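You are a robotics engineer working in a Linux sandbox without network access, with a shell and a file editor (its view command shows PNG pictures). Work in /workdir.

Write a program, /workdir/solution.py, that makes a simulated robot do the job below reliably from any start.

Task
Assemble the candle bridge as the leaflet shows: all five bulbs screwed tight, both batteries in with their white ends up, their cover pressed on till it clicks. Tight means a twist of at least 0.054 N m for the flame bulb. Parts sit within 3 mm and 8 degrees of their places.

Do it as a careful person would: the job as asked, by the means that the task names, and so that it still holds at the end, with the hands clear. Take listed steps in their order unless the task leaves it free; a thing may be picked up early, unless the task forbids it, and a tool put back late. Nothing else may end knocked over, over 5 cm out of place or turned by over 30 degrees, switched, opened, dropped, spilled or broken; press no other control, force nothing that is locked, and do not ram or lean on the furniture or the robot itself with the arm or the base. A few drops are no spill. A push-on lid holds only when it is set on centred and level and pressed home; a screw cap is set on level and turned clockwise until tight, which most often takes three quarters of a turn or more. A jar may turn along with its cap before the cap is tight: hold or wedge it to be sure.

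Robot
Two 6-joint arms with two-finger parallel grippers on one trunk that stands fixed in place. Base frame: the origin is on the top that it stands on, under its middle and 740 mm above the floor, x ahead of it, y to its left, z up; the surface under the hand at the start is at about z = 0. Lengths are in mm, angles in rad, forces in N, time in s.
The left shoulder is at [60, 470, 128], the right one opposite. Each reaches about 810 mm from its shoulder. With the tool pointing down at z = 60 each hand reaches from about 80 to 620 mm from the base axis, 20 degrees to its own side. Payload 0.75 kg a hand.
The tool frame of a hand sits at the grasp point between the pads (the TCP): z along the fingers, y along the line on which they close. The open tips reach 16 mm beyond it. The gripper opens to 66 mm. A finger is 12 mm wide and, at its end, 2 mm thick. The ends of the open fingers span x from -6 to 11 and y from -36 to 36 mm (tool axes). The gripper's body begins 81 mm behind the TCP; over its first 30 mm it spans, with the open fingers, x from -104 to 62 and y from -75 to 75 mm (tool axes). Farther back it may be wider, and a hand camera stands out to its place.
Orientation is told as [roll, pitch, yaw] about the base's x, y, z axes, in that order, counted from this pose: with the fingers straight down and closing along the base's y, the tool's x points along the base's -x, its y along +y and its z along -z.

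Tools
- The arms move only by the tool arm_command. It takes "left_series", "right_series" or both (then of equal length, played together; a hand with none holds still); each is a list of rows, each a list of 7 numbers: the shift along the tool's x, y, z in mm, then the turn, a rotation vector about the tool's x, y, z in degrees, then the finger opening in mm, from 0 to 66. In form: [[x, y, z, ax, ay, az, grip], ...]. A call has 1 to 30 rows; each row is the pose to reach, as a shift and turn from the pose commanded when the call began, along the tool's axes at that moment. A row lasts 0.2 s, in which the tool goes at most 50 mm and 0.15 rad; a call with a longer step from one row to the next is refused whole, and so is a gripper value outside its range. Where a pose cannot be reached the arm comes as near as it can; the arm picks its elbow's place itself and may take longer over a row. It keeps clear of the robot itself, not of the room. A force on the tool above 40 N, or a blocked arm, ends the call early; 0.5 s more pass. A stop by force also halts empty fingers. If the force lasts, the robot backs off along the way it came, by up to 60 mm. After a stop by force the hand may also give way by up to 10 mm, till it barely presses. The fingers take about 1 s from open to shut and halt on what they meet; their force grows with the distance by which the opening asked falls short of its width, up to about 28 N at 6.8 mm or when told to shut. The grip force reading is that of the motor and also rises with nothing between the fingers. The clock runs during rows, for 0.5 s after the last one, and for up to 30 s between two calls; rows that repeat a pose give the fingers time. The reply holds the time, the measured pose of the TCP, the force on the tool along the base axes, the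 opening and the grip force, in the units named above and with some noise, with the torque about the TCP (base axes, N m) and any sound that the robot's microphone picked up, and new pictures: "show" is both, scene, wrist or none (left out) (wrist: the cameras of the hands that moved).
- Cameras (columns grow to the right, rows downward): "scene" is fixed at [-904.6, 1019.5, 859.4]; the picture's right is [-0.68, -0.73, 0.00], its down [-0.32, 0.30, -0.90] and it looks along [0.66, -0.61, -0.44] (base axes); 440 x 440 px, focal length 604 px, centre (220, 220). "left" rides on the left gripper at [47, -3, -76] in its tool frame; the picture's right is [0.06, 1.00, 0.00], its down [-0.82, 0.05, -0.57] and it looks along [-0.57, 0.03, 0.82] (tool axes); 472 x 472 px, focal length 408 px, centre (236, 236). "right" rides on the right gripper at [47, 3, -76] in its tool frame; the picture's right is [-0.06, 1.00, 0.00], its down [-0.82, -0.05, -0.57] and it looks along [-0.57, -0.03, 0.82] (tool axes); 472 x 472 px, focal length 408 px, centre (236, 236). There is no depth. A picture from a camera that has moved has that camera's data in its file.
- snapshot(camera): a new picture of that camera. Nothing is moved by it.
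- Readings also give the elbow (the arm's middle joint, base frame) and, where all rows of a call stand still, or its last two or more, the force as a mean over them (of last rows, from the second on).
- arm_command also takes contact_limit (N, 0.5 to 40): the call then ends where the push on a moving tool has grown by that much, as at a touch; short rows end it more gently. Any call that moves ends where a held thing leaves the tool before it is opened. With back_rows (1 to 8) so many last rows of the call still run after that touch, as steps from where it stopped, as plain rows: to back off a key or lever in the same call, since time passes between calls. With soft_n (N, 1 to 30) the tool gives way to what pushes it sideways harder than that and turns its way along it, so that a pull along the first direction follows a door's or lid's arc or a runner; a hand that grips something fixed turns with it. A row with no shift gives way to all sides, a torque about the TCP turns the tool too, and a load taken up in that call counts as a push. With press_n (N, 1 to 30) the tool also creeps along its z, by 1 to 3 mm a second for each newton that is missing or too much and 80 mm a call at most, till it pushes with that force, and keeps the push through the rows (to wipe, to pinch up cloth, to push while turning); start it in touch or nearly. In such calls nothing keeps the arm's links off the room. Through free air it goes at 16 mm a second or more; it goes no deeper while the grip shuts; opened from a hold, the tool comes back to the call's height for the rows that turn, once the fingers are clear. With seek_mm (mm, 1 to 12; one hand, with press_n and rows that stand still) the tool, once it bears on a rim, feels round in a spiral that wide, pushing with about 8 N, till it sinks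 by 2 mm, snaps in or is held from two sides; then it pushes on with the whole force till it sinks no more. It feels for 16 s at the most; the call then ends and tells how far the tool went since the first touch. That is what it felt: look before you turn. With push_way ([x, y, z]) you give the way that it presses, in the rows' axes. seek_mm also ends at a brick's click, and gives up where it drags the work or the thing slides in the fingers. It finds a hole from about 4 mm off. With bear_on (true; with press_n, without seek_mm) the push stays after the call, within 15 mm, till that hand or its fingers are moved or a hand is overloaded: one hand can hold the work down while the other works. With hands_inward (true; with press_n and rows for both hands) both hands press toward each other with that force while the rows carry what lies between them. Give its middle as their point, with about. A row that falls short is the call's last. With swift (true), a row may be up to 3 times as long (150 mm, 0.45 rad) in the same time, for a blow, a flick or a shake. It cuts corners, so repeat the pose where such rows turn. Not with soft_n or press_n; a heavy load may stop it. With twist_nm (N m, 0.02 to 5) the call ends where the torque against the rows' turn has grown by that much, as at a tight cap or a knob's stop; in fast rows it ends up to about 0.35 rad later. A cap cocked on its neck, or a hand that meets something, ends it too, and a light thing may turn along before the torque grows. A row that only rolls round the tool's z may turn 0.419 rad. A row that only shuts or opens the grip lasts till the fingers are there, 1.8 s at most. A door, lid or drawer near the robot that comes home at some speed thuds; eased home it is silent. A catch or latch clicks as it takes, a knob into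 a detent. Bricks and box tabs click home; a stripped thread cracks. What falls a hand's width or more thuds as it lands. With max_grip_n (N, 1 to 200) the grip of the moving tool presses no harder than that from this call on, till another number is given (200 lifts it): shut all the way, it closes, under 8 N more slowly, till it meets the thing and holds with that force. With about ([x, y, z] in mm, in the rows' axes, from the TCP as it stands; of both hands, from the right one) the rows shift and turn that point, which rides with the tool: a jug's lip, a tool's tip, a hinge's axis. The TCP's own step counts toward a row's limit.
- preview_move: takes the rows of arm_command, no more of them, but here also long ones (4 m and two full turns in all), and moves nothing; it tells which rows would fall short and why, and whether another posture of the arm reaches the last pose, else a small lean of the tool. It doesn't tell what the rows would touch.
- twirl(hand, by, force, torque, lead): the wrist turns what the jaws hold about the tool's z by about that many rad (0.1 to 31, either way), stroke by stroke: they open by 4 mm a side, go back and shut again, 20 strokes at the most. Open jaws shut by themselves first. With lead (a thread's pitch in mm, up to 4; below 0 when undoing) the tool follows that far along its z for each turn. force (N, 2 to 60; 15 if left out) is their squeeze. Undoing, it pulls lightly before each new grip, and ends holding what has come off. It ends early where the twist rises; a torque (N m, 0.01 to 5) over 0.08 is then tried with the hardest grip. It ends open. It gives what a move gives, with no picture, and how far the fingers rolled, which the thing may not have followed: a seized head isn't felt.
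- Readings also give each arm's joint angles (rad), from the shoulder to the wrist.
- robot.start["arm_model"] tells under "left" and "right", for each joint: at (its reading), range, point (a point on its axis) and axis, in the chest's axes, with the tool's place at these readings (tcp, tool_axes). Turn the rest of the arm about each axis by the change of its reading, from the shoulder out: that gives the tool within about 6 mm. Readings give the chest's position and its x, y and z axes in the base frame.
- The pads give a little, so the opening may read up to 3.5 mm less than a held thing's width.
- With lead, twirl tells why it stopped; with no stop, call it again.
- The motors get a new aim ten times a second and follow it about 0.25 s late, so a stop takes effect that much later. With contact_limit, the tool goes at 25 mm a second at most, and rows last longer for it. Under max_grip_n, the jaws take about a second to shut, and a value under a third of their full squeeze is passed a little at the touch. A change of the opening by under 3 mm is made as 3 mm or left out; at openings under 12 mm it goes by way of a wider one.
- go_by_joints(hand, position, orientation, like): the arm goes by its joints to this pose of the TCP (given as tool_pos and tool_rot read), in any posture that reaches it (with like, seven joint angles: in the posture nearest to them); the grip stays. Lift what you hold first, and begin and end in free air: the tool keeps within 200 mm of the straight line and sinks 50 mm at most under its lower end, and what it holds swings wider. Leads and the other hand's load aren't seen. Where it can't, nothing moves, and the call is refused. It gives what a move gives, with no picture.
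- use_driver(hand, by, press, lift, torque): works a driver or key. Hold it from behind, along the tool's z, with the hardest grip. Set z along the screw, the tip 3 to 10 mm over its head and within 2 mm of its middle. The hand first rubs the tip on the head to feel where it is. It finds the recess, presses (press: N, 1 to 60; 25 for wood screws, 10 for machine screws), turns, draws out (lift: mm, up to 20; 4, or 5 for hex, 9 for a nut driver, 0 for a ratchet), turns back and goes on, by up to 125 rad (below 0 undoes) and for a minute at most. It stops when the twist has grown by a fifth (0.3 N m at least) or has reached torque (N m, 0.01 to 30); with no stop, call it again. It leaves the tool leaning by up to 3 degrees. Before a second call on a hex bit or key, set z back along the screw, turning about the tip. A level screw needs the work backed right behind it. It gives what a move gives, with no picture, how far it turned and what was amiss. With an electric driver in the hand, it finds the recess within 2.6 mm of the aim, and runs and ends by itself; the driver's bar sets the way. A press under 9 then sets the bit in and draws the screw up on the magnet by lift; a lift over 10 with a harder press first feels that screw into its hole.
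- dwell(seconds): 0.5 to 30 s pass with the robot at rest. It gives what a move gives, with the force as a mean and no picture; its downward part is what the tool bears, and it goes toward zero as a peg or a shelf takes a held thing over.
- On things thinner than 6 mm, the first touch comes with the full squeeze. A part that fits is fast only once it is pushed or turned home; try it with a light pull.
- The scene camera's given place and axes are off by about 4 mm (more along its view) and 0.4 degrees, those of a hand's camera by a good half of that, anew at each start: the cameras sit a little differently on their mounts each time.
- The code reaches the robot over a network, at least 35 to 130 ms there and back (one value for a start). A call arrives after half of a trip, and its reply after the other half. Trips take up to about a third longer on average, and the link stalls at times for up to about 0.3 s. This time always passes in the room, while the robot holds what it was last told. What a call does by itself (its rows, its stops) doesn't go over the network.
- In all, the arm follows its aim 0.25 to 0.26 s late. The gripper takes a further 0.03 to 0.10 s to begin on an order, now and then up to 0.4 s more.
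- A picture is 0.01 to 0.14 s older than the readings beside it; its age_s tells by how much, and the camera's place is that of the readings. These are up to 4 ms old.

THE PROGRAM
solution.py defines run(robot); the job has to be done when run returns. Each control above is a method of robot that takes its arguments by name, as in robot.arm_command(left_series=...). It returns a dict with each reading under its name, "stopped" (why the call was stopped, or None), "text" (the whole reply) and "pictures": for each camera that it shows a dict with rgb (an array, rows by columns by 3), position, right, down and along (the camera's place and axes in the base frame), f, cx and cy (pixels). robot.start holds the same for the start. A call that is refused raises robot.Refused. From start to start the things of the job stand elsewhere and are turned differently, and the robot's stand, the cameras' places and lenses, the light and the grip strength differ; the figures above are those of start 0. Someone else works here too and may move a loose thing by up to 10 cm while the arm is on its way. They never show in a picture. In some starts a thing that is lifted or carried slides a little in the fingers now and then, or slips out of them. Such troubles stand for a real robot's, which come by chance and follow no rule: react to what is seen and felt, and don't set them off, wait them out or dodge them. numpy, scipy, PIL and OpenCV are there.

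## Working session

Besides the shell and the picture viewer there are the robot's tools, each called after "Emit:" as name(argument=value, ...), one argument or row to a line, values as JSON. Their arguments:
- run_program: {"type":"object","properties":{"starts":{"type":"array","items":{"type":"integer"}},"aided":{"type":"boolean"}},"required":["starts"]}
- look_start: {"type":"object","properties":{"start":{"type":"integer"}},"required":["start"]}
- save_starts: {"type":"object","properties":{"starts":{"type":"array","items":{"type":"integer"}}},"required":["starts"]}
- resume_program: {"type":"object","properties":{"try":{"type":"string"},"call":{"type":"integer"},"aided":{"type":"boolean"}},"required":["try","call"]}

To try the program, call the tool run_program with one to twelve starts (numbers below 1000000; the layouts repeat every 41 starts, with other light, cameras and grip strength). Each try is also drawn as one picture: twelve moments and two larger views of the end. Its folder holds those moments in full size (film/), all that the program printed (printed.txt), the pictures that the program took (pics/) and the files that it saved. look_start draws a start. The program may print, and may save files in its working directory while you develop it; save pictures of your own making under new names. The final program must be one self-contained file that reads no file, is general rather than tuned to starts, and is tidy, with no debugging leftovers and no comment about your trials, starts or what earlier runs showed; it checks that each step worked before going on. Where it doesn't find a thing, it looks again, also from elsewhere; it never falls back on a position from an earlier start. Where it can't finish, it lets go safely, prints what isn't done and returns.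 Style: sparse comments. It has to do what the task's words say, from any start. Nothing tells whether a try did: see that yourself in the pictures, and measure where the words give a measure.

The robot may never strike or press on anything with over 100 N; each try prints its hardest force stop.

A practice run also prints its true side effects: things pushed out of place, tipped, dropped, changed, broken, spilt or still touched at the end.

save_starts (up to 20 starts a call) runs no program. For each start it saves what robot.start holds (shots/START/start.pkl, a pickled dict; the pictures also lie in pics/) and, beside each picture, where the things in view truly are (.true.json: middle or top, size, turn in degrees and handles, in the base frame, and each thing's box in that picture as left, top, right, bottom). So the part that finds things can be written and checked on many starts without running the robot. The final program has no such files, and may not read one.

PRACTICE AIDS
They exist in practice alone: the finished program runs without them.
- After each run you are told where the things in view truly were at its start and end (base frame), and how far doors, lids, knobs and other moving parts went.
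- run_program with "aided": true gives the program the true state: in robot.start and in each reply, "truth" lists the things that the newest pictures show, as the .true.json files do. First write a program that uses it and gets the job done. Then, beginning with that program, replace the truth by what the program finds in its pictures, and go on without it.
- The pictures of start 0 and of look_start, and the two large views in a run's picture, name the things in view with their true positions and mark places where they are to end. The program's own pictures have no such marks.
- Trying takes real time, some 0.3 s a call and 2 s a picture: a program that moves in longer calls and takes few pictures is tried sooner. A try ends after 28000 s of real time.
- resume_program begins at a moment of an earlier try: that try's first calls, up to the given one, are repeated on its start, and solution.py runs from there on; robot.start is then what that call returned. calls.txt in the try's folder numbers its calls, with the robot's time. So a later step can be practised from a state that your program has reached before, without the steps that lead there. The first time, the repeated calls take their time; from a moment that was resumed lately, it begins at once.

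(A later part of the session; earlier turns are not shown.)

```bash
cd /workdir && sed -n 1,420p /tmp/fin.py
```

```text
"""Assemble the candle bridge: batteries, cover, collars, sleeves, bulbs.

Lengths are in mm and angles in rad. A pose is a 4x4 matrix.
"""
import collections
import contextlib
import functools
import itertools

import cv2
import numpy as np
from scipy.optimize import least_squares, lsq_linear
from scipy.spatial import ConvexHull, cKDTree
from scipy.spatial.transform import Rotation

PI = np.pi
DEG = PI / 180
UP = np.array([0., 0., 1.])
EX = np.array([1., 0., 0.])


class Trouble(Exception):
    """A step did not go as planned."""


# ---------------------------------------------------------------- geometry

def rot(v):
    return cv2.Rodrigues(np.asarray(v, float))[0]


def rotvec(R):
    return Rotation.from_matrix(R).as_rotvec()


def rz(a):
    c, s = np.cos(a), np.sin(a)
    return np.array([[c, -s, 0], [s, c, 0], [0, 0, 1]])


def ry(a):
    c, s = np.cos(a), np.sin(a)
    return np.array([[c, 0, s], [0, 1, 0], [-s, 0, c]])


def pose(p=(0, 0, 0), R=None):
    T = np.eye(4)
    T[:3, 3] = p
    if R is not None:
        T[:3, :3] = R
    return T


def inv(T):
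    return pose(-T[:3, :3].T @ T[:3, 3], T[:3, :3].T)


def apply(T, P):
    return np.asarray(P, float) @ T[:3, :3].T + T[:3, 3]


def shifted(T, d):
    return pose(T[:3, 3] + d, T[:3, :3])


def raised(T, dz):
    return shifted(T, dz * UP)


def norm(v):
    return np.sqrt(np.einsum('...i,...i', v, v))


def unit(v):
    return np.asarray(v) / max(norm(v), 1e-9)


def wrap(a):
    return (a + PI) % (2 * PI) - PI


def heading(v):
    return np.arctan2(v[1], v[0])


def angle(a, b):
    return np.arccos(np.clip(np.dot(a, b), -1, 1))


def swing(a, b):
    """The smallest rotation that takes direction a to b."""
    axis = np.cross(a, b)
    return rot((unit(axis) if norm(axis) > 1e-6 else EX) * angle(a, b))


def hand_turn(yaw, tilt=0., roll=0.):
    """Fingers down, the camera facing along yaw; a tilt above 0 makes it look more downward."""
    return rz(yaw) @ ry(tilt) @ rot(roll * EX) @ np.diag([-1., 1, -1])


# -------------------------------------------------------------- kinematics

UPPER, FORE, HAND = np.array([59.55, 300.]), 300., 199.75
LIMITS = np.array([[-3.0, 3.0], [-1.2, 1.15], [.42, 2.75], [-2.0, 2.0], [.22, 2.15], [-2.98, 2.98]])


class Chain:
    """Nominal kinematics of one arm."""

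    def __init__(self, side):
        self.sign = -1. if side == 'left' else 1.
        self.shoulder = np.array([60., -470 * self.sign, 128.])

    def forward(self, q):
        s = self.sign
        waist = rz(s * q[0])
        fore = waist @ ry(q[1] + q[2])
        R = fore @ rz(s * q[3]) @ ry(q[4]) @ rz(s * q[5])
        elbow = self.shoulder + waist @ ry(q[1]) @ [UPPER[0], 0, UPPER[1]]
        return pose(elbow + FORE * fore[:, 2] + HAND * R[:, 2], R)

    def inverse(self, T, near=None):
        """Joint angles with the elbow up, or None where the pose is out of reach."""
        s = self.sign
        w = T[:3, 3] - HAND * T[:3, 2] - self.shoulder
        d, upper = norm(w), norm(UPPER)
        c = (d * d - upper ** 2 - FORE ** 2) / (2 * upper * FORE)
        if abs(c) > 1:
            return None
        bend, lean = np.arccos(c), np.arctan2(*UPPER)
        q2 = np.arctan2(norm(w[:2]), w[2]) - np.arctan2(FORE * np.sin(bend), upper + FORE * c) - lean
        W = (rz(heading(w)) @ ry(q2 + bend + lean)).T @ T[:3, :3]
        q = np.array([s * heading(w), q2, bend + lean, s * np.arctan2(W[1, 2], W[0, 2]),
                      np.arccos(np.clip(W[2, 2], -1, 1)), s * np.arctan2(W[2, 1], -W[2, 0])])
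        if near is not None:
            q[5] = near[5] + wrap(q[5] - near[5])
        return q

    def jacobian(self, q):
        T = self.forward(q)
        return np.array([difference(self.forward(q + d), T) for d in np.eye(6) * 1e-4]).T * 1e4


def difference(A, B):
    """Shift and rotation vector from pose B to pose A."""
    return np.r_[A[:3, 3] - B[:3, 3], rotvec(A[:3, :3] @ B[:3, :3].T)]


STIFFNESS = np.array([70., 440., 380., 130., 60., 17.]) * 1000


def lead(q, way):
    """How far the command must be ahead of the joints to move them this way against sag and friction."""
    load = (UPPER @ [np.cos(q[1]), np.sin(q[1])] + FORE * np.sin(q[1] + q[2])) / 400
    sag = np.array([0, .15 - 1.25 * load, -.4, 0, 0, 0])
    friction = np.array([.14, .35 + .63 * load, .42, .13, .15, .14])
    return (sag + way * friction) * DEG


# ------------------------------------------------------------------ shapes
# A body is a list of convex solids (points, colour), in the order in which they are painted.

def ring(r, z, x=0., y=0., n=32):
    a = np.arange(n) * 2 * PI / n
    return np.c_[x + r * np.cos(a), y + r * np.sin(a), np.full(n, z)]


def lathe(profile, x=0., y=0.):
    return np.vstack([ring(r, z, x, y) for r, z in profile])


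def box(xs, ys, zs):
    return np.array(list(itertools.product(xs, ys, zs)), float)


def block(xs, ys, zs, r=2.5):
    """A box with rounded edges."""
    corners = box(xs, ys, zs)
    out = np.sign(corners - corners.mean(0))
    ways = [unit(w) for w in itertools.product((0, 1), repeat=3) if any(w)]
    return np.vstack([corners + out * r * (w - 1) for w in ways])


def stadium(half, r, zs, y=0.):
    return np.vstack([ring(r, z, s * (half - r), y) for z in zs for s in (-1, 1)])


def moved(T, body):
    return [(apply(T, P), colour) for P, colour in body]


class Part:
    """A kind of loose part. Its frame is at its middle, with z up along its axis as it is fitted."""

    def __init__(self, name, mark, solids, mouths=(), faces=()):
        self.name, self.mark, self.solids, self.mouths, self.faces = name, mark, solids, mouths, faces
        self.points = np.vstack([P for P, _ in solids])
        self.reach, self.radius = self.points.max(0)[:2]
        self.half = -self.points[:, 2].min()
        self.round = self.reach < self.radius + 1
        self.reversible = len(mouths) == 2

    def body(self, eye):
        body = sorted(self.solids, key=lambda s: -max(s[0][:, 2].min() - eye[2], eye[2] - s[0][:, 2].max()))
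        ends = [(P, 'face') for P in self.faces if norm(eye) < 125] + [(P, 'hole') for P in self.mouths]
        return body + [(P, colour) for P, colour in ends if eye[2] / P[0, 2] > 1]


BATTERY = Part('battery', 'blue', [(lathe([(6.95, -25), (6.95, 10.7)]), 'blue'), (lathe([(7, 10.7), (7, 23.7)]), 'white')])
COVER = Part('cover', 'black', [(stadium(27.7, 15.05, (-14.2, 14.2)), 'black')], [stadium(24.9, 12.2, [-14.2])])
COLLAR = Part('collar', 'green', [(lathe([(17.95, -6.5), (19.5, -4.2), (19.5, -1.6)]), 'green'),
                                  (lathe([(19.5, -1.6), (19.5, 1.6)]), 'orange'),
                                  (lathe([(19.5, 1.6), (19.5, 4.2), (17.95, 6.5)]), 'green')],
              [ring(8.35, z) for z in (-6.5, 6.5)], [ring(17.95, z) for z in (-6.5, 6.5)])
SLEEVE = Part('sleeve', 'white', [(lathe([(11.05, -24), (11.05, 24)]), 'white')], [ring(8.27, z) for z in (-24, 24)])
BULB = Part('bulb', 'yellow', [(lathe([(3.5, -25.3), (4.5, -23.8), (4.5, -16.5)]), 'metal'),
                               (lathe([(6.8, -16.5), (9.15, -10.2), (9.4, 2.5), (1, 25.4)]), 'yellow')])
PARTS = BATTERY, COVER, COLLAR, SLEEVE, BULB

POST_X, POST_Y, HOLDER_Y, WELL_X, PLATE_TOP = 56. * np.arange(-2, 3), 30., -36., 13.5, 16.
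STEP_TOP = 66. - 18 * abs(np.arange(-2, 3))
POST_TOP = STEP_TOP + 62
PLATE = [(block((-140, 140), (-60, 60), (2, 16)), 'red'), (box((40, 110), (-46, -26), [16.1]), 'white')]
HOLDER = [(stadium(27, 14.5, (16, 42), HOLDER_Y), 'dark'), (stadium(24.35, 11.65, (42, 50), HOLDER_Y), 'dark')]
WELLS = [(ring(7.5, 50, s * WELL_X, HOLDER_Y), 'hole') for s in (-1, 1)]
STEPS = [(block((x - 27.8, x + 27.8), (4, 56), (16, z)), 'red') for x, z in zip(POST_X, STEP_TOP)]


def post(k, low):
    x, top = POST_X[k], POST_TOP[k]
    stem = [(lathe([(7.7, low), (7.7, top - 11)], x, POST_Y), 'post')] * int(low < top - 11)
    return stem + [(lathe([(7.8, max(low, top - 11)), (7.8, max(low, top - 2.2)), (6.5, top)], x, POST_Y), 'brass'),
                   (ring(4.8, top, x, POST_Y), 'hole')]


class Slot:
    """A part's place on the bridge: its pose there, and how far above that it first meets the bridge."""

    def __init__(self, part, at, entry, column=None):
        self.part, self.pose, self.entry, self.column = part, pose(at), entry, column


OUTSIDE_IN = 0, 4, 1, 3, 2
SLOTS = ([Slot(BATTERY, (s * WELL_X, HOLDER_Y, 43), 32) for s in (-1, 1)] + [Slot(COVER, (0, HOLDER_Y, 56.2), 27)]
         + [Slot(COLLAR, (POST_X[k], POST_Y, STEP_TOP[k] + 6.5), 62, k) for k in OUTSIDE_IN]
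         + [Slot(SLEEVE, (POST_X[k], POST_Y, STEP_TOP[k] + 37), 49, k) for k in OUTSIDE_IN]
         + [Slot(BULB, (POST_X[k], POST_Y, POST_TOP[k] + 16.5), 8.8, k) for k in OUTSIDE_IN])


def bridge_body(eye, seated=()):
    """The bridge with the parts that sit on it, given as {slot: pose}."""
    def solids(slot, above):
        body = moved(seated[slot], slot.part.solids)
        return [(np.maximum(P, [-999, -999, above]), colour) for P, colour in body if P[:, 2].max() > above]

    columns = []
    for k in np.argsort(-abs(POST_X - eye[0])):
        low, here = STEP_TOP[k], [slot for slot in SLOTS if slot.column == k and slot in seated]
        columns.append(STEPS[k])
        for slot in here:
            if slot.part is not BULB:
                columns += solids(slot, 0)
                low = min(seated[slot][2, 3] + slot.part.half, POST_TOP[k] - .5)
        columns += post(k, low) + [s for slot in here if slot.part is BULB for s in solids(slot, POST_TOP[k])]
    holder = HOLDER + WELLS
    for slot in sorted((slot for slot in seated if slot.column is None), key=lambda s: (s.part is COVER, -abs(s.pose[0, 3] - eye[0]))):
        holder = holder + solids(slot, 50 * (slot.part is BATTERY))
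    return PLATE + (columns + holder if eye[1] < 0 else holder + columns)


BOARD_X, BOARD_Y, BOARD_TOP = 149.5, 129.7, 8.
SLAB = (box((-BOARD_X, BOARD_X), (-BOARD_Y, BOARD_Y), (0, BOARD_TOP)), 'wood')
PEGS = [(lathe([(6.6, 8), (6.6, 22)], x, y), 'rack') for x, y in ((70, 75), (70, 20), (70, -35), (70, -90), (-10, 65))]
RACKS = [(box(*sides), 'rack') for sides in (((51, 79), (26, 104), (8, 24)), ((-23, 3), (17, 103), (8, 20)),
                                             ((-93, -67), (-43, 103), (8, 20)))]
LEAFLET = [(np.vstack([box((0, 193), (-210.5, 210.5), [0]), box((168, 193), (-210.5, 210.5), [265])]), 'white')]
TRUNK = [(lathe([(52, 0), (52, 60), (40, 330)]), 'dark')] + [
    (lathe([(r, 0), (r, z)], 60, y), 'dark') for y in (-470, 470) for r, z in ((102, 14), (68, 190))] + [
    (box((-135, 0), (y - 62, y + 62), (0, 62)), 'dark') for y in (-470, 470)]
KEEP_OUT = [(lathe([(94, 0), (94, 45), (81, 92), (47, 126)], 60, y), 'dark') for y in (-470, 470)]

TIP, PAD_X = 15.4, 3.
FINGER = np.vstack([box((-1.3, 8.7), (0, 1.65), [TIP]), box((-23.3, 20.7), (6.05, 29.5), [-46])])
KNUCKLE = box((-25, 24), (6.05, 42), (-46, -81))
PALM = [box((-104, 62), (-75, 75), (-81, -235)), box((30, 68), (-24, 24), (-64, -81))]


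def pair(points, width):
    return [(points + [0, width / 2, 0]) * [1, s, 1] for s in (-1, 1)]


def fingers_body(width):
    return [(P, 'finger') for P in pair(FINGER, width)]


def surface(body, spacing):
    """Points spread over the outside of a body."""
    points = []
    for P, _ in body:
        for corners in P[ConvexHull(P, qhull_options='QJ').simplices]:
            n = int(norm(corners - np.roll(corners, 1, 0)).max() / spacing) + 1
            a, b = np.nonzero(np.tri(n + 1))
            points.append(np.c_[n - a, a - b, b] @ corners / n)
    points = np.vstack(points)
    return points[np.unique(np.round(points / spacing), axis=0, return_index=True)[1]]


# ------------------------------------------------------------------ vision

PALETTE = [
    ('table', 1.50, (-.14, .14, 5.02), (.035, .029, .333), (-.010, -.012, .032)),
    ('wood', .32, (.21, -.32, 4.65), (.037, .042, .270), (-.026, .021, -.011)),
    ('wood', 1.18, (.19, -.29, 5.27), (.034, .037, .205), (-.013, -.034, .027)),
    ('rack', .47, (.33, -.38, 4.46), (.056, .057, .330), (-.066, -.077, .055)),
    ('rack', .53, (.27, -.30, 5.08), (.046, .055, .225), (-.039, -.084, .005)),
    ('red', .29, (.90, .12, 4.52), (.149, .071, .231), (.006, .041, -.061)),
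    ('red', .39, (1.15, .07, 5.22), (.129, .035, .213), (.010, .017, .032)),
    ('red', .33, (.91, .08, 5.09), (.403, .038, .253), (.024, -.237, .038)),
    ('white', .46, (.01, -.00, 5.44), (.027, .027, .207), (-.006, -.016, -.004)),
    ('white', .42, (.08, -.10, 5.04), (.046, .044, .238), (-.046, -.047, .041)),
    ('white', .13, (.02, -.02, 4.97), (.040, .038, .260), (-.025, .049, .003)),
    ('green', .39, (-.39, -.27, 4.24), (.117, .081, .245), (.003, .015, -.004)),
    ('green', .61, (-.49, -.27, 4.76), (.144, .040, .225), (.073, .103, .058)),
    ('orange', .50, (.21, -.75, 4.82), (.177, .077, .304), (-.222, .307, .023)),
    ('blue', .45, (-.20, .40, 4.51), (.130, .055, .318), (-.083, -.090, .039)),
    ('blue', .34, (-.56, .58, 4.85), (.149, .035, .347), (-.040, -.106, -.110)),
    ('blue', .21, (.09, .10, 4.46), (.073, .078, .351), (-.115, .046, -.040)),
    ('yellow', .88, (.20, -.52, 5.21), (.051, .044, .234), (-.033, -.101, .009)),
    ('yellow', .12, (.15, -.39, 4.98), (.063, .072, .305), (-.059, -.122, .014)),
    ('brass', 1.00, (.34, -.81, 4.83), (.134, .129, .234), (-.022, -.020, .022)),
    ('dark', .54, (.00, .06, 4.36), (.043, .037, .327), (-.033, -.140, .090)),
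    ('dark', .46, (.26, .09, 3.87), (.270, .039, .274), (-.007, -.062, .017)),
    ('post', 1.00, (.12, -.09, 3.94), (.157, .042, .238), (.001, .022, .037)),
    ('metal', .50, (.07, -.08, 4.72), (.086, .050, .348), (-.104, -.097, -.003)),
    ('finger', 1.00, (.04, .02, 3.63), (.062, .050, .304), (-.033, .033, .008)),
]
COLOURS = sorted({row[0] for row in PALETTE})


class Picture:
    """A picture from a hand's camera, with the likelihood of each colour at each pixel."""

    def __init__(self, arm, data):
        self.arm, self.q, self.width = arm, arm.q.copy(), arm.width
        self.rgb = np.asarray(data['rgb'], np.float32)
        self.size, self.f = len(self.rgb), float(data['f'])
        self.centre = np.array([data['cx'], data['cy']], float) - .5
        logs = np.log(cv2.GaussianBlur(self.rgb, (0, 0), .9) + 6)
        self.tone = np.dstack([logs[..., 0] - logs[..., 1], logs[..., 2] - logs[..., 1], logs.max(2)])
        tone = self.tone.reshape(-1, 3)
        odds = {name: 0 for name in COLOURS}
        for name, weight, mean, spread, skew in PALETTE:
            L = np.diag(spread) + np.array([[0, 0, 0], [skew[0], 0, 0], [skew[1], skew[2], 0]])
            d = (tone - np.float32(mean)) @ np.linalg.inv(L).T.astype(np.float32)
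            odds[name] += (1 + np.einsum('ij,ij->i', d, d) / 8) ** -5.5 * np.float32(weight / np.prod(spread))
        best = np.max(list(odds.values()), axis=0)
        self.odds = {name: np.uint8(255 * v / best + .5).reshape(self.size, -1) for name, v in odds.items()}
        self.odds['face'] = self.odds['green']
        self.odds['black'] = np.maximum(self.odds['dark'], self.odds['finger'])
        hand = fingers_body(self.width) + [(P, 'finger') for P in pair(KNUCKLE, self.width)]
        self.hidden = self.mask(moved(inv(arm.mount), hand), 4 if arm.calibrated else 12)

    @property
    def camera(self):
        return self.arm.tool_at(self.q) @ self.arm.mount

    def like(self, name):
        return self.odds[name] / np.float32(255)

    def project(self, X):
        return X[..., :2] / X[..., 2:] * self.f + self.centre

    def sees(self, P):
        """The pixels of these points, and which of them are in view."""
        X = apply(inv(self.camera), P)
        uv = self.project(np.concatenate([X[..., :2], np.maximum(X[..., 2:], 1)], -1))
        return uv, ((uv > 0) & (uv < self.size - 1)).all(-1) & ~pick(self.hidden, uv)

    def ground(self, uv, z):
        """Where the rays through these pixels meet the level z."""
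        camera = self.camera
        uv = (np.asarray(uv, float) - self.centre) / self.f
        rays = np.concatenate([uv, np.ones_like(uv[..., :1])], -1) @ camera[:3, :3].T
        return camera[:3, 3] + rays * (z - camera[2, 3]) / np.minimum(rays[..., 2:], -.05)

    def paint(self, solids):
        """Label map and outlines of solids that are given in the camera's frame."""
        labels = np.zeros((self.size, self.size), np.uint8)
        outlines = []
        for k, (X, _) in enumerate(solids, 1):
            front = X[:, 2] > 12
            if not front.all():
                A, B = X[front][:, None], X[~front][None]
                X = np.vstack([X[front], (A + (B - A) * (A[..., 2:] - 12) / (A - B)[..., 2:]).reshape(-1, 3)])
            uv = self.project(X)
            if len(uv) < 3 or (uv.max(0) < 0).any() or (uv.min(0) > self.size).any():
                continue
            hull = cv2.convexHull(uv.astype(np.float32), returnPoints=False).ravel()
            cv2.fillConvexPoly(labels, np.int32(np.round(uv[hull] * 16)), k, 8, 4)
            outlines.append((k, uv[hull], X[hull]))
        return labels, outlines

    def mask(self, solids, margin=0):
        return grown(self.paint(solids)[0] > 0, margin)

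    def contour(self, solids, hidden, step):
        """Visible points of the solids' outlines: place in space, pixel, normal, own and neighbouring label."""
        labels, outlines = self.paint(solids)
        labels[hidden] = 255
        rows = [np.zeros((0, 9))]
        for k, uv, X in outlines:
            d, Y = np.roll(uv, -1, 0) - uv, np.roll(X, -1, 0)
            length = norm(d) + 1e-9
            ends = np.r_[0, np.cumsum(length)]
            at = np.arange(step / 2, ends[-1], step)
            e = np.searchsorted(ends, at) - 1
            s = (at - ends[e]) / length[e]
            u = uv[e] + d[e] * s[:, None]
            seen = ((u > 5) & (u < self.size - 6)).all(1)
            e, s, u = e[seen], s[seen], u[seen]
```

```bash
cd /workdir && sed -n 420,820p /tmp/fin.py
```

```text
            e, s, u = e[seen], s[seen], u[seen]
            n = np.c_[d[e, 1], -d[e, 0]] / length[e, None]
            s = s / Y[e, 2] / (s / Y[e, 2] + (1 - s) / X[e, 2])
            inner, outer, beyond = (pick(labels, u + w * n) for w in (-1.5, 2, 4))
            seen = (inner == k) & (outer < k) & (beyond != 255)
            rows.append(np.c_[X[e] + (Y[e] - X[e]) * s[:, None], u, n, inner, outer][seen])
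        rows = np.vstack(rows)
        names = np.array(['any'] + [colour for _, colour in solids])
        own, other = names[rows[:, 7].astype(int)], names[rows[:, 8].astype(int)]
        keep = own != other
        return rows[keep, :3], rows[keep, 3:5], rows[keep, 5:7], own[keep], other[keep]

    def edges(self, u, n, own, other, reach):
        """How far along each normal the fitting edge lies, and how clear it is."""
        ts = np.arange(-reach - 3, reach + 3.1, .5)
        grid = np.float32(u[:, None] + n[:, None] * ts[:, None])
        side = np.float32(n[:, None, ::-1] * [1.2, -1.2])
        line = sum(sample(self.rgb, grid + w * side) for w in (-1, 0, 1)) / 3
        slope = norm(line[:, 2:] - line[:, :-2])
        shading, slope = np.minimum(slope[:, :-10], slope[:, 10:]), slope[:, 5:-5]
        contrast = norm(line[:, 9:-3] - line[:, 3:-9]) / (norm(line[:, 6:-6]) + 60)
        inside, outside = np.full((2,) + slope.shape, .7, np.float32)
        for name in set(own) & set(self.odds):
            like = sample(self.odds[name], grid[own == name]) / 255
            inside[own == name], outside[own == name] = like[:, 2:-10], 1 - .8 * like[:, 10:-2]
        for name in set(other) & set(self.odds):
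            outside[other == name] = sample(self.odds[name], grid[other == name])[:, 10:-2] / 255
        ts = ts[6:-6]
        sharp = np.clip(1.5 - 2 * shading / (slope + 1e-3), 0, 1)
        clear = np.minimum(contrast / .15, 1) * sharp * (.25 + .75 * inside) * (.25 + .75 * outside)
        peak = np.zeros(slope.shape, bool)
        peak[:, 1:-1] = (slope[:, 1:-1] >= slope[:, 2:]) & (slope[:, 1:-1] > slope[:, :-2])
        k = np.clip((peak * clear * np.sqrt(slope) * np.exp(-.5 * (ts / reach) ** 2)).argmax(1), 1, len(ts) - 2)
        i = np.arange(len(k))
        before, top, after = slope[i, k - 1], slope[i, k], slope[i, k + 1]
        shift = ts[k] + np.clip(.25 * (before - after) / np.minimum(before - 2 * top + after, -1e-3), -.5, .5)
        return shift, clear[i, k] * peak[i, k]


def grown(area, margin):
    return cv2.dilate(np.uint8(area), np.ones((2 * margin + 1,) * 2, np.uint8)) > 0


def pick(image, uv):
    ij = np.clip(np.round(uv).astype(int), 0, len(image) - 1)
    return image[ij[..., 1], ij[..., 0]]


def sample(image, grid):
    return cv2.remap(image, grid[..., 0], grid[..., 1], cv2.INTER_LINEAR, borderMode=cv2.BORDER_REPLICATE)


def seen_from(camera, body, T):
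    """The solids of a body at pose T, in the camera's frame."""
    local = inv(camera) @ T
    return moved(local, body(inv(local)[:3, 3]))


class Fit:
    """The pose at which a body's outlines lie on the edges of some pictures.

    A view is (picture, camera pose, hidden pixels). Spread says how far the pose may be from the prior.
    """

    def __init__(self, body, T, views, spread, reaches=(12, 9, 6, 4, 2.5, 2.5), prior=None, step=3.):
        prior = T if prior is None else prior
        stiffness = np.diag(1 / np.square(spread))
        for reach in reaches:
            marks = []
            for picture, camera, hidden in views:
                X, u, n, own, other = picture.contour(seen_from(camera, body, T), hidden, step)
                if len(u):
                    shift, clear = picture.edges(u, n, own, other, reach)
                    marks.append((picture, camera, apply(inv(T) @ camera, X), u + n * shift[:, None], n, clear))
            self.pose, self.count, self.score, self.information = T, 0, 0., np.zeros((6, 6))
            if not marks:
                return
            clear = np.concatenate([mark[-1] for mark in marks])
            for _ in range(4):
                r, J = (np.concatenate(v) for v in zip(*[self.errors(T, *mark[:-1]) for mark in marks]))
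                weight = clear / (1 + (r / (reach / 4)) ** 2) / max(reach / 4, 1) ** 2
                information = J.T @ (J * weight[:, None])
                d = -np.linalg.solve(information + stiffness, J.T @ (weight * r) + stiffness @ difference(T, prior))
                T = pose(T[:3, 3] + d[:3], rot(d[3:]) @ T[:3, :3])
        self.pose, self.count, self.information = T, len(r), information
        self.score = np.mean(np.minimum(clear / .3, 1) * np.exp(-.5 * (r / .9) ** 2))

    @staticmethod
    def errors(T, picture, camera, P, u, n):
        arms = P @ T[:3, :3].T
        X = apply(inv(camera), arms + T[:3, 3])
        g = np.c_[n, -(n * X[:, :2]).sum(1) / X[:, 2]] * picture.f / X[:, 2:] @ camera[:3, :3].T
        return ((picture.project(X) - u) * n).sum(1), np.c_[g, np.cross(arms, g)]


def best_fit(body, T, views, spread, starts, reaches=(9, 6, 4, 3, 3), enough=.8):
    """The best of the fits that begin at these poses; of equally good ones, the nearest to T."""
    best, merit = None, -np.inf
    for start in starts:
        fit = Fit(body, start, views, spread, reaches, T)
        value = fit.score - min(.06 * norm(difference(fit.pose, T) / spread), .15)
        if value > merit:
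            best, merit = fit, value
        if merit > enough:
            break
    return best


def view_of(picture):
    return picture, picture.camera, picture.hidden


def match_bridge(picture, body, T, turns):
    """Coarse poses of the bridge, best first: for each turn its red outline is slid onto the red pixels."""
    camera, free = picture.camera, ~picture.hidden
    red = (picture.like('red') > .5) & free
    count, blobs, stats, _ = cv2.connectedComponentsWithStats(cv2.morphologyEx(np.uint8(red), cv2.MORPH_CLOSE, np.ones((5, 5))))
    if count < 2 or stats[1:, 4].max() < 4000:
        return []
    red &= np.isin(blobs, 1 + np.flatnonzero(stats[1:, 4] > stats[1:, 4].max() / 4))
    middle = lambda area: picture.ground(np.argwhere(area[::3, ::3])[:, ::-1] * 3, 25).mean(0)
    goal, found = middle(red), []
    for turn in turns:
        guess = pose(goal * [1, 1, 0], rz(turn)) if T is None else pose(T[:3, 3], rz(turn) @ T[:3, :3])
        for _ in range(4):
            solids = seen_from(camera, body, guess)
            labels = picture.paint(solids)[0]
            names = np.array(['any'] + [colour for _, colour in solids])
            area = (names == 'red')[labels] & free
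            if area.sum() < 500:
                break
            guess = shifted(guess, 1.2 * (goal - middle(area)))
        else:
            marks = sum(picture.like(name)[(names == name)[labels] & free].sum() for name in ('white', 'dark', 'brass'))
            found.append((((area & red).sum() + marks) / (area | red).sum(), guess))
    return [guess for _, guess in sorted(found, key=lambda item: -item[0])]


def find_on_ground(pictures, colours, xs, ys, centres):
    """The pose of the rectangle xs by ys that best covers these colours on the table, among the allowed centres."""
    cell = 5.
    grid = np.dstack(np.meshgrid(np.arange(-100, 850, cell), np.arange(-700, 700, cell), [4.], indexing='ij'))
    total, count = np.zeros((2,) + grid.shape[:2], np.float32)
    for picture in pictures:
        uv, seen = picture.sees(grid)
        total += seen * (pick(np.max([picture.like(name) for name in colours], 0), uv) - .5)
        count += seen
    votes = total / (count + .3)
    x, y = np.meshgrid(*[np.arange(-260, 261, cell)] * 2, indexing='ij')
    best = (-np.inf, None)
    for yaw in np.arange(-30, 31, 1.5) * DEG:
        u, v = x * np.cos(yaw) + y * np.sin(yaw), y * np.cos(yaw) - x * np.sin(yaw)
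        out = np.maximum(np.maximum(xs[0] - u, u - xs[1]), np.maximum(ys[0] - v, v - ys[1]))
        kernel = np.float32(out < 0) - np.float32((out >= 0) & (out < 25) & (u < xs[1]))
        score = np.where(centres(grid), cv2.filter2D(votes, -1, kernel, borderType=cv2.BORDER_CONSTANT), -np.inf)
        if score.max() > best[0]:
            best = (score.max(), pose(grid.reshape(-1, 3)[score.argmax()] * [1, 1, 0], rz(yaw)))
    return best[1]


# ------------------------------------------------------------------ motion

class Arm:
    """One arm, moved in true coordinates through its calibration."""

    def __init__(self, robot, side):
        self.robot, self.side = robot, side
        self.chain = Chain(side)
        self.calibrated = False
        self.tune(np.zeros(15))
        self.opening, self.heard, self.fault = 66., '', None
        self.held = self.hold = self.grasp = None
        self.read(robot.start)
        self.command, self.ways = self.q + lead(self.q, 0), np.zeros(6)

    def tune(self, errors):
        """Set the joints' offsets, the camera's misfit on its mount and the shoulder's shift."""
        s = self.chain.sign
        self.errors, self.offsets, self.base = errors, errors[:6], errors[12:]
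        self.mount = pose((47.1, 2.8 * s, -75.9), rz(.0599 * s) @ ry(-.6129) @ rz(PI / 2)) @ pose(errors[6:9], rot(errors[9:12]))

    def read(self, reply):
        self.reply = reply
        q = np.delete(np.array(reply[self.side + '_joint angles'], float), 2)
        T = pose(reply[self.side + '_tool_pos'],
                 Rotation.from_euler('xyz', reply[self.side + '_tool_rot']).as_matrix() @ hand_turn(0))
        weight = np.repeat([.006, 1.], 3)
        A = np.vstack([self.chain.jacobian(q) * weight[:, None], np.eye(6)])
        b = np.r_[difference(T, self.chain.forward(q)) * weight, np.zeros(6)]
        self.q = q + np.linalg.lstsq(A, b, rcond=None)[0]
        self.width = reply[self.side + '_grip_width']
        self.force = np.array(reply[self.side + '_force'], float)
        self.twist = reply[self.side + '_ft_torque'][2]
        if reply.get('heard'):
            self.heard += reply['heard']

    def tool_at(self, q):
        return shifted(self.chain.forward(q + self.offsets), self.base)

    @property
    def tool(self):
        return self.tool_at(self.q)

    def joints_for(self, T, near=None):
        q = self.chain.inverse(shifted(T, -self.base), near)
        if q is None:
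            return None
        q = q - self.offsets
        return q if ((q >= LIMITS[:, 0]) & (q <= LIMITS[:, 1])).all() else None

    def berth(self, T, opening):
        """About how much nearer to the arm's own foot the robot would let the hand go."""
        q = self.joints_for(T)
        if q is None:
            return -np.inf
        P = apply(self.chain.forward(q), [(0, s * y, z) for y, z in ((5 + opening / 2, -15), (29, -100)) for s in (-1, 1)])
        return (norm(P - self.chain.shoulder * [1, 1, 0] - 47 * UP) - [130, 130, 170, 170]).min()

    def outward(self):
        return unit((self.tool[:3, 3] - self.chain.shoulder) * [1, 1, 0])

    def send(self, commands, **options):
        """Play joint commands as rows; tells whether they all ran."""
        show = options.pop('show', 'none')
        todo = list(commands)
        while todo:
            start = self.chain.forward(self.command)
            rows, last, q = [], start, self.command
            while todo and len(rows) < 30:
                for share in (1, .5, .25, .1, .03):
                    aim = q + (todo[0] - q) * share
                    T = self.chain.forward(aim)
                    step = inv(last) @ T
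                    turn = rotvec(step[:3, :3])
                    rolls = norm(turn[:2]) < 1e-6 and norm(step[:3, 3]) < 1e-6
                    if norm(step[:3, 3]) < 47 and norm(turn) < (.41 if rolls else .147):
                        break
                row = inv(start) @ T
                turn = rotvec(row[:3, :3])
                if norm(turn) > 2.6:
                    break
                rows.append([float(v) for v in np.r_[row[:3, 3], turn / DEG, self.opening].round(4)])
                last, q = T, aim
                if share == 1:
                    todo.pop(0)
            try:
                reply = self.robot.arm_command(**{self.side + '_series': rows}, show='none' if todo else show, **options)
            except self.robot.Refused as refusal:
                raise Trouble(str(refusal)) from refusal
            self.read(reply)
            self.command = q
            self.fault = reply['stopped'] or next((key for key in reply if 'out of reach' in key), None)
            if self.fault:
                self.command = self.q + lead(self.q, 0)
                return False
        return True

    def follow(self, path, learn=1., rest=0, **options):
        """Take the joints along a path, one point a row. A share of the error that is left corrects later moves."""
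        path = np.array(path)
        padded = np.vstack([self.q, self.q, path, path[-1]])
        ways = np.clip((padded[3:] - padded[:-3]) / (np.array([.03, .15, .12, .05, .05, .05]) * DEG), -1, 1)
        commands = [q + lead(q, way) for q, way in zip(path, ways)]
        preload = self.q + lead(self.q, ways[0])
        if abs(preload - self.command).max() > .3 * DEG:
            commands.insert(0, preload)
        for way in ways:
            self.ways = np.where(abs(way) == 1, way, self.ways)
        if not self.send(commands + commands[-1:] * rest, **options):
            raise Trouble(self.fault)
        self.command = self.command - learn * np.clip(path[-1] - self.q, -.04, .04) * abs(ways[-1])

    def relax(self, **options):
        """Stop pushing and stay where the hand is."""
        self.send([self.q + lead(self.q, 0)], **options)

    def pushing(self, q, force):
        """The command with which the hand, blocked at q, pushes straight down with this force."""
        torques = self.chain.jacobian(q)[2] * -force
        return q + lead(q, np.clip(torques / 500, -1, 1)) + torques / STIFFNESS

    def line(self, A, B, step=6., near=None):
        """Joint path along a straight line, or None if a part of it is out of reach."""
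        d = difference(B, A)
        n = int(max(norm(d[:3]) / step, norm(d[3:]) / min(.12, step / 100))) + 1
        path = [self.q if near is None else near]
        for s in np.arange(1, n + 1) / n:
            path.append(self.joints_for(pose(A[:3, 3] + s * d[:3], rot(s * d[3:]) @ A[:3, :3]), path[-1]))
            if path[-1] is None:
                return None
        return path[1:]

    def move(self, T, step=6., learn=.5, rest=1, **options):
        path = self.line(self.tool, T, step)
        if path is None:
            raise Trouble('out of reach')
        self.follow(path, learn, rest, **options)

    def nudge(self, T, tip, step=2., learn=.7, **options):
        """A short move that is exact at this point of the tool: where the wrist can make up for them, the heavy joints do not turn back."""
        J = self.chain.jacobian(self.q + self.offsets)
        J[:3] += np.cross(J[3:].T, self.tool[:3, :3] @ tip).T
        error = difference(T @ pose(tip), self.tool @ pose(tip))
        weight, heavy = np.array([10, 10, 2, 60, 60, 60]), self.ways * [1, 1, 1, 0, 0, 0]
        A, b = np.vstack([J * weight[:, None], np.diag([60, 60, 10, 1, 1, 1])]), np.r_[error * weight, np.zeros(6)]
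        change = lsq_linear(A, b, (np.where(heavy > 0, 0, -np.inf), np.where(heavy < 0, 0, np.inf)), 'bvls').x
        left = J @ change - error
        if left[2] > 1.2 or left[2] < -4 or norm(left[3:]) > 1.2 * DEG:
            change = np.linalg.lstsq(A, b, rcond=None)[0]
        moving = abs(change) > .02 * DEG
        self.ways = np.where(moving, np.sign(change), self.ways)
        n, goal = int(norm(error[:3]) / step) + 1, self.q + change
        commands = [q + lead(q, self.ways * moving) for q in self.q + np.r_[1:n + 1, n][:, None] / n * change]
        if not self.send(commands, **options):
            raise Trouble(self.fault)
        self.command = self.command - learn * np.clip(goal - self.q, -.04, .04) * moving
        return difference(self.tool @ pose(tip), T @ pose(tip))

    def roll(self, turn, **options):
        """Turn the last joint alone; above 0 is clockwise, seen from behind the hand."""
        n = int(abs(turn) / .35) + 1
        if not self.send([self.command + np.eye(6)[5] * self.chain.sign * turn * k / n for k in range(1, n + 1)], **options):
            raise Trouble(self.fault)

    def paced(self, points, step=38.):
        """Rows along a chain of joint points, easing in and out."""
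        points = np.array([self.q] + list(points))
        poses = [self.chain.forward(q) for q in points]
        gaps = np.array([difference(b, a) for a, b in zip(poses, poses[1:])])
        cost = np.r_[0, np.cumsum(np.maximum(norm(gaps[:, :3]) / step, norm(gaps[:, 3:]) / .138) + 1e-6)]
        n = int(np.ceil(cost[-1] + 1.2))
        pace = np.ones(n)
        pace[0], pace[-1] = .5, .3
        at = np.cumsum(pace) / pace.sum() * cost[-1]
        return np.array([np.interp(at, cost, column) for column in points.T]).T

    def grip(self, opening, force=None, **options):
        self.opening = float(opening)
        if force:
            options['max_grip_n'] = force
        self.send([self.command], **options)

    def picture(self):
        if self.side not in self.reply.get('pictures', {}):
            self.send([self.command], show='wrist')
        return Picture(self, self.reply['pictures'][self.side])


ERRORS = np.r_[np.array([.7, .4, .5, 2.2, 1.4, 3.]) * DEG, 1.4, 1.4, 2.4, np.full(3, .2 * DEG), 3.3, 3., 1.3]


def fit_fingers(pictures):
    """Where the tool lies in the camera's frame, from the outlines of the open fingers."""
    arm = pictures[0].arm
    views = [(picture, arm.mount, np.zeros_like(picture.hidden)) for picture in pictures]
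    fit = Fit(lambda eye: fingers_body(pictures[0].width), pose(), views, [2, 2, 2, .002, .002, .002],
              (25, 20, 16, 12, 9, 6, 4, 2.5, 2.5))
    fit.tool = inv(arm.mount) @ fit.pose
    return fit


def calibrate(sightings, fingers):
    """Tune the arms so that their sightings of the bridge agree. Gives the bridge's pose and the worst misfit."""
    arms = list(fingers)
    middle = pose((0, 0, 50))
    scale = np.array([.3, .3, .4, .0015, .0015, .0015])
    weights = {arm: np.linalg.cholesky(fit.information * (fit.score > .6) / 20 + 1e-9 * np.eye(6)).T
               for arm, fit in fingers.items()}

    def misfit(z):
        for arm, errors in zip(arms, z[3:].reshape(-1, 15)):
            arm.tune(errors * ERRORS)
        bridge = pose((z[0], z[1], 0), rz(z[2])) @ middle
        return np.concatenate([difference(picture.camera @ seen @ middle, bridge) / scale for picture, seen in sightings]
                              + [weights[arm] @ difference(arm.mount @ fingers[arm].tool, pose()) for arm in arms] + [z[3:]])

    first = sightings[0][0].camera @ sightings[0][1]
    z = np.concatenate([first[:2, 3], [heading(first[:, 0])]] + [arm.errors / ERRORS for arm in arms])
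    z = least_squares(misfit, z, loss='soft_l1', f_scale=3).x
    return pose((z[0], z[1], 0), rz(z[2])), abs(misfit(z)[:6 * len(sightings)]).max()


# ------------------------------------------------------------------- world

@functools.cache
def part_points(part):
    return surface(part.solids, 2.5)


@functools.cache
def bridge_points():
    posts = [s for k in range(5) for s in post(k, STEP_TOP[k])[:2]]
    return np.vstack([surface(PLATE[:1] + STEPS, 4.), surface(HOLDER + posts, 3.)])


class Thing:
    """A part and where it was last seen."""

    def __init__(self, part, T, score=1.):
        self.part, self.pose, self.score = part, T, score
```

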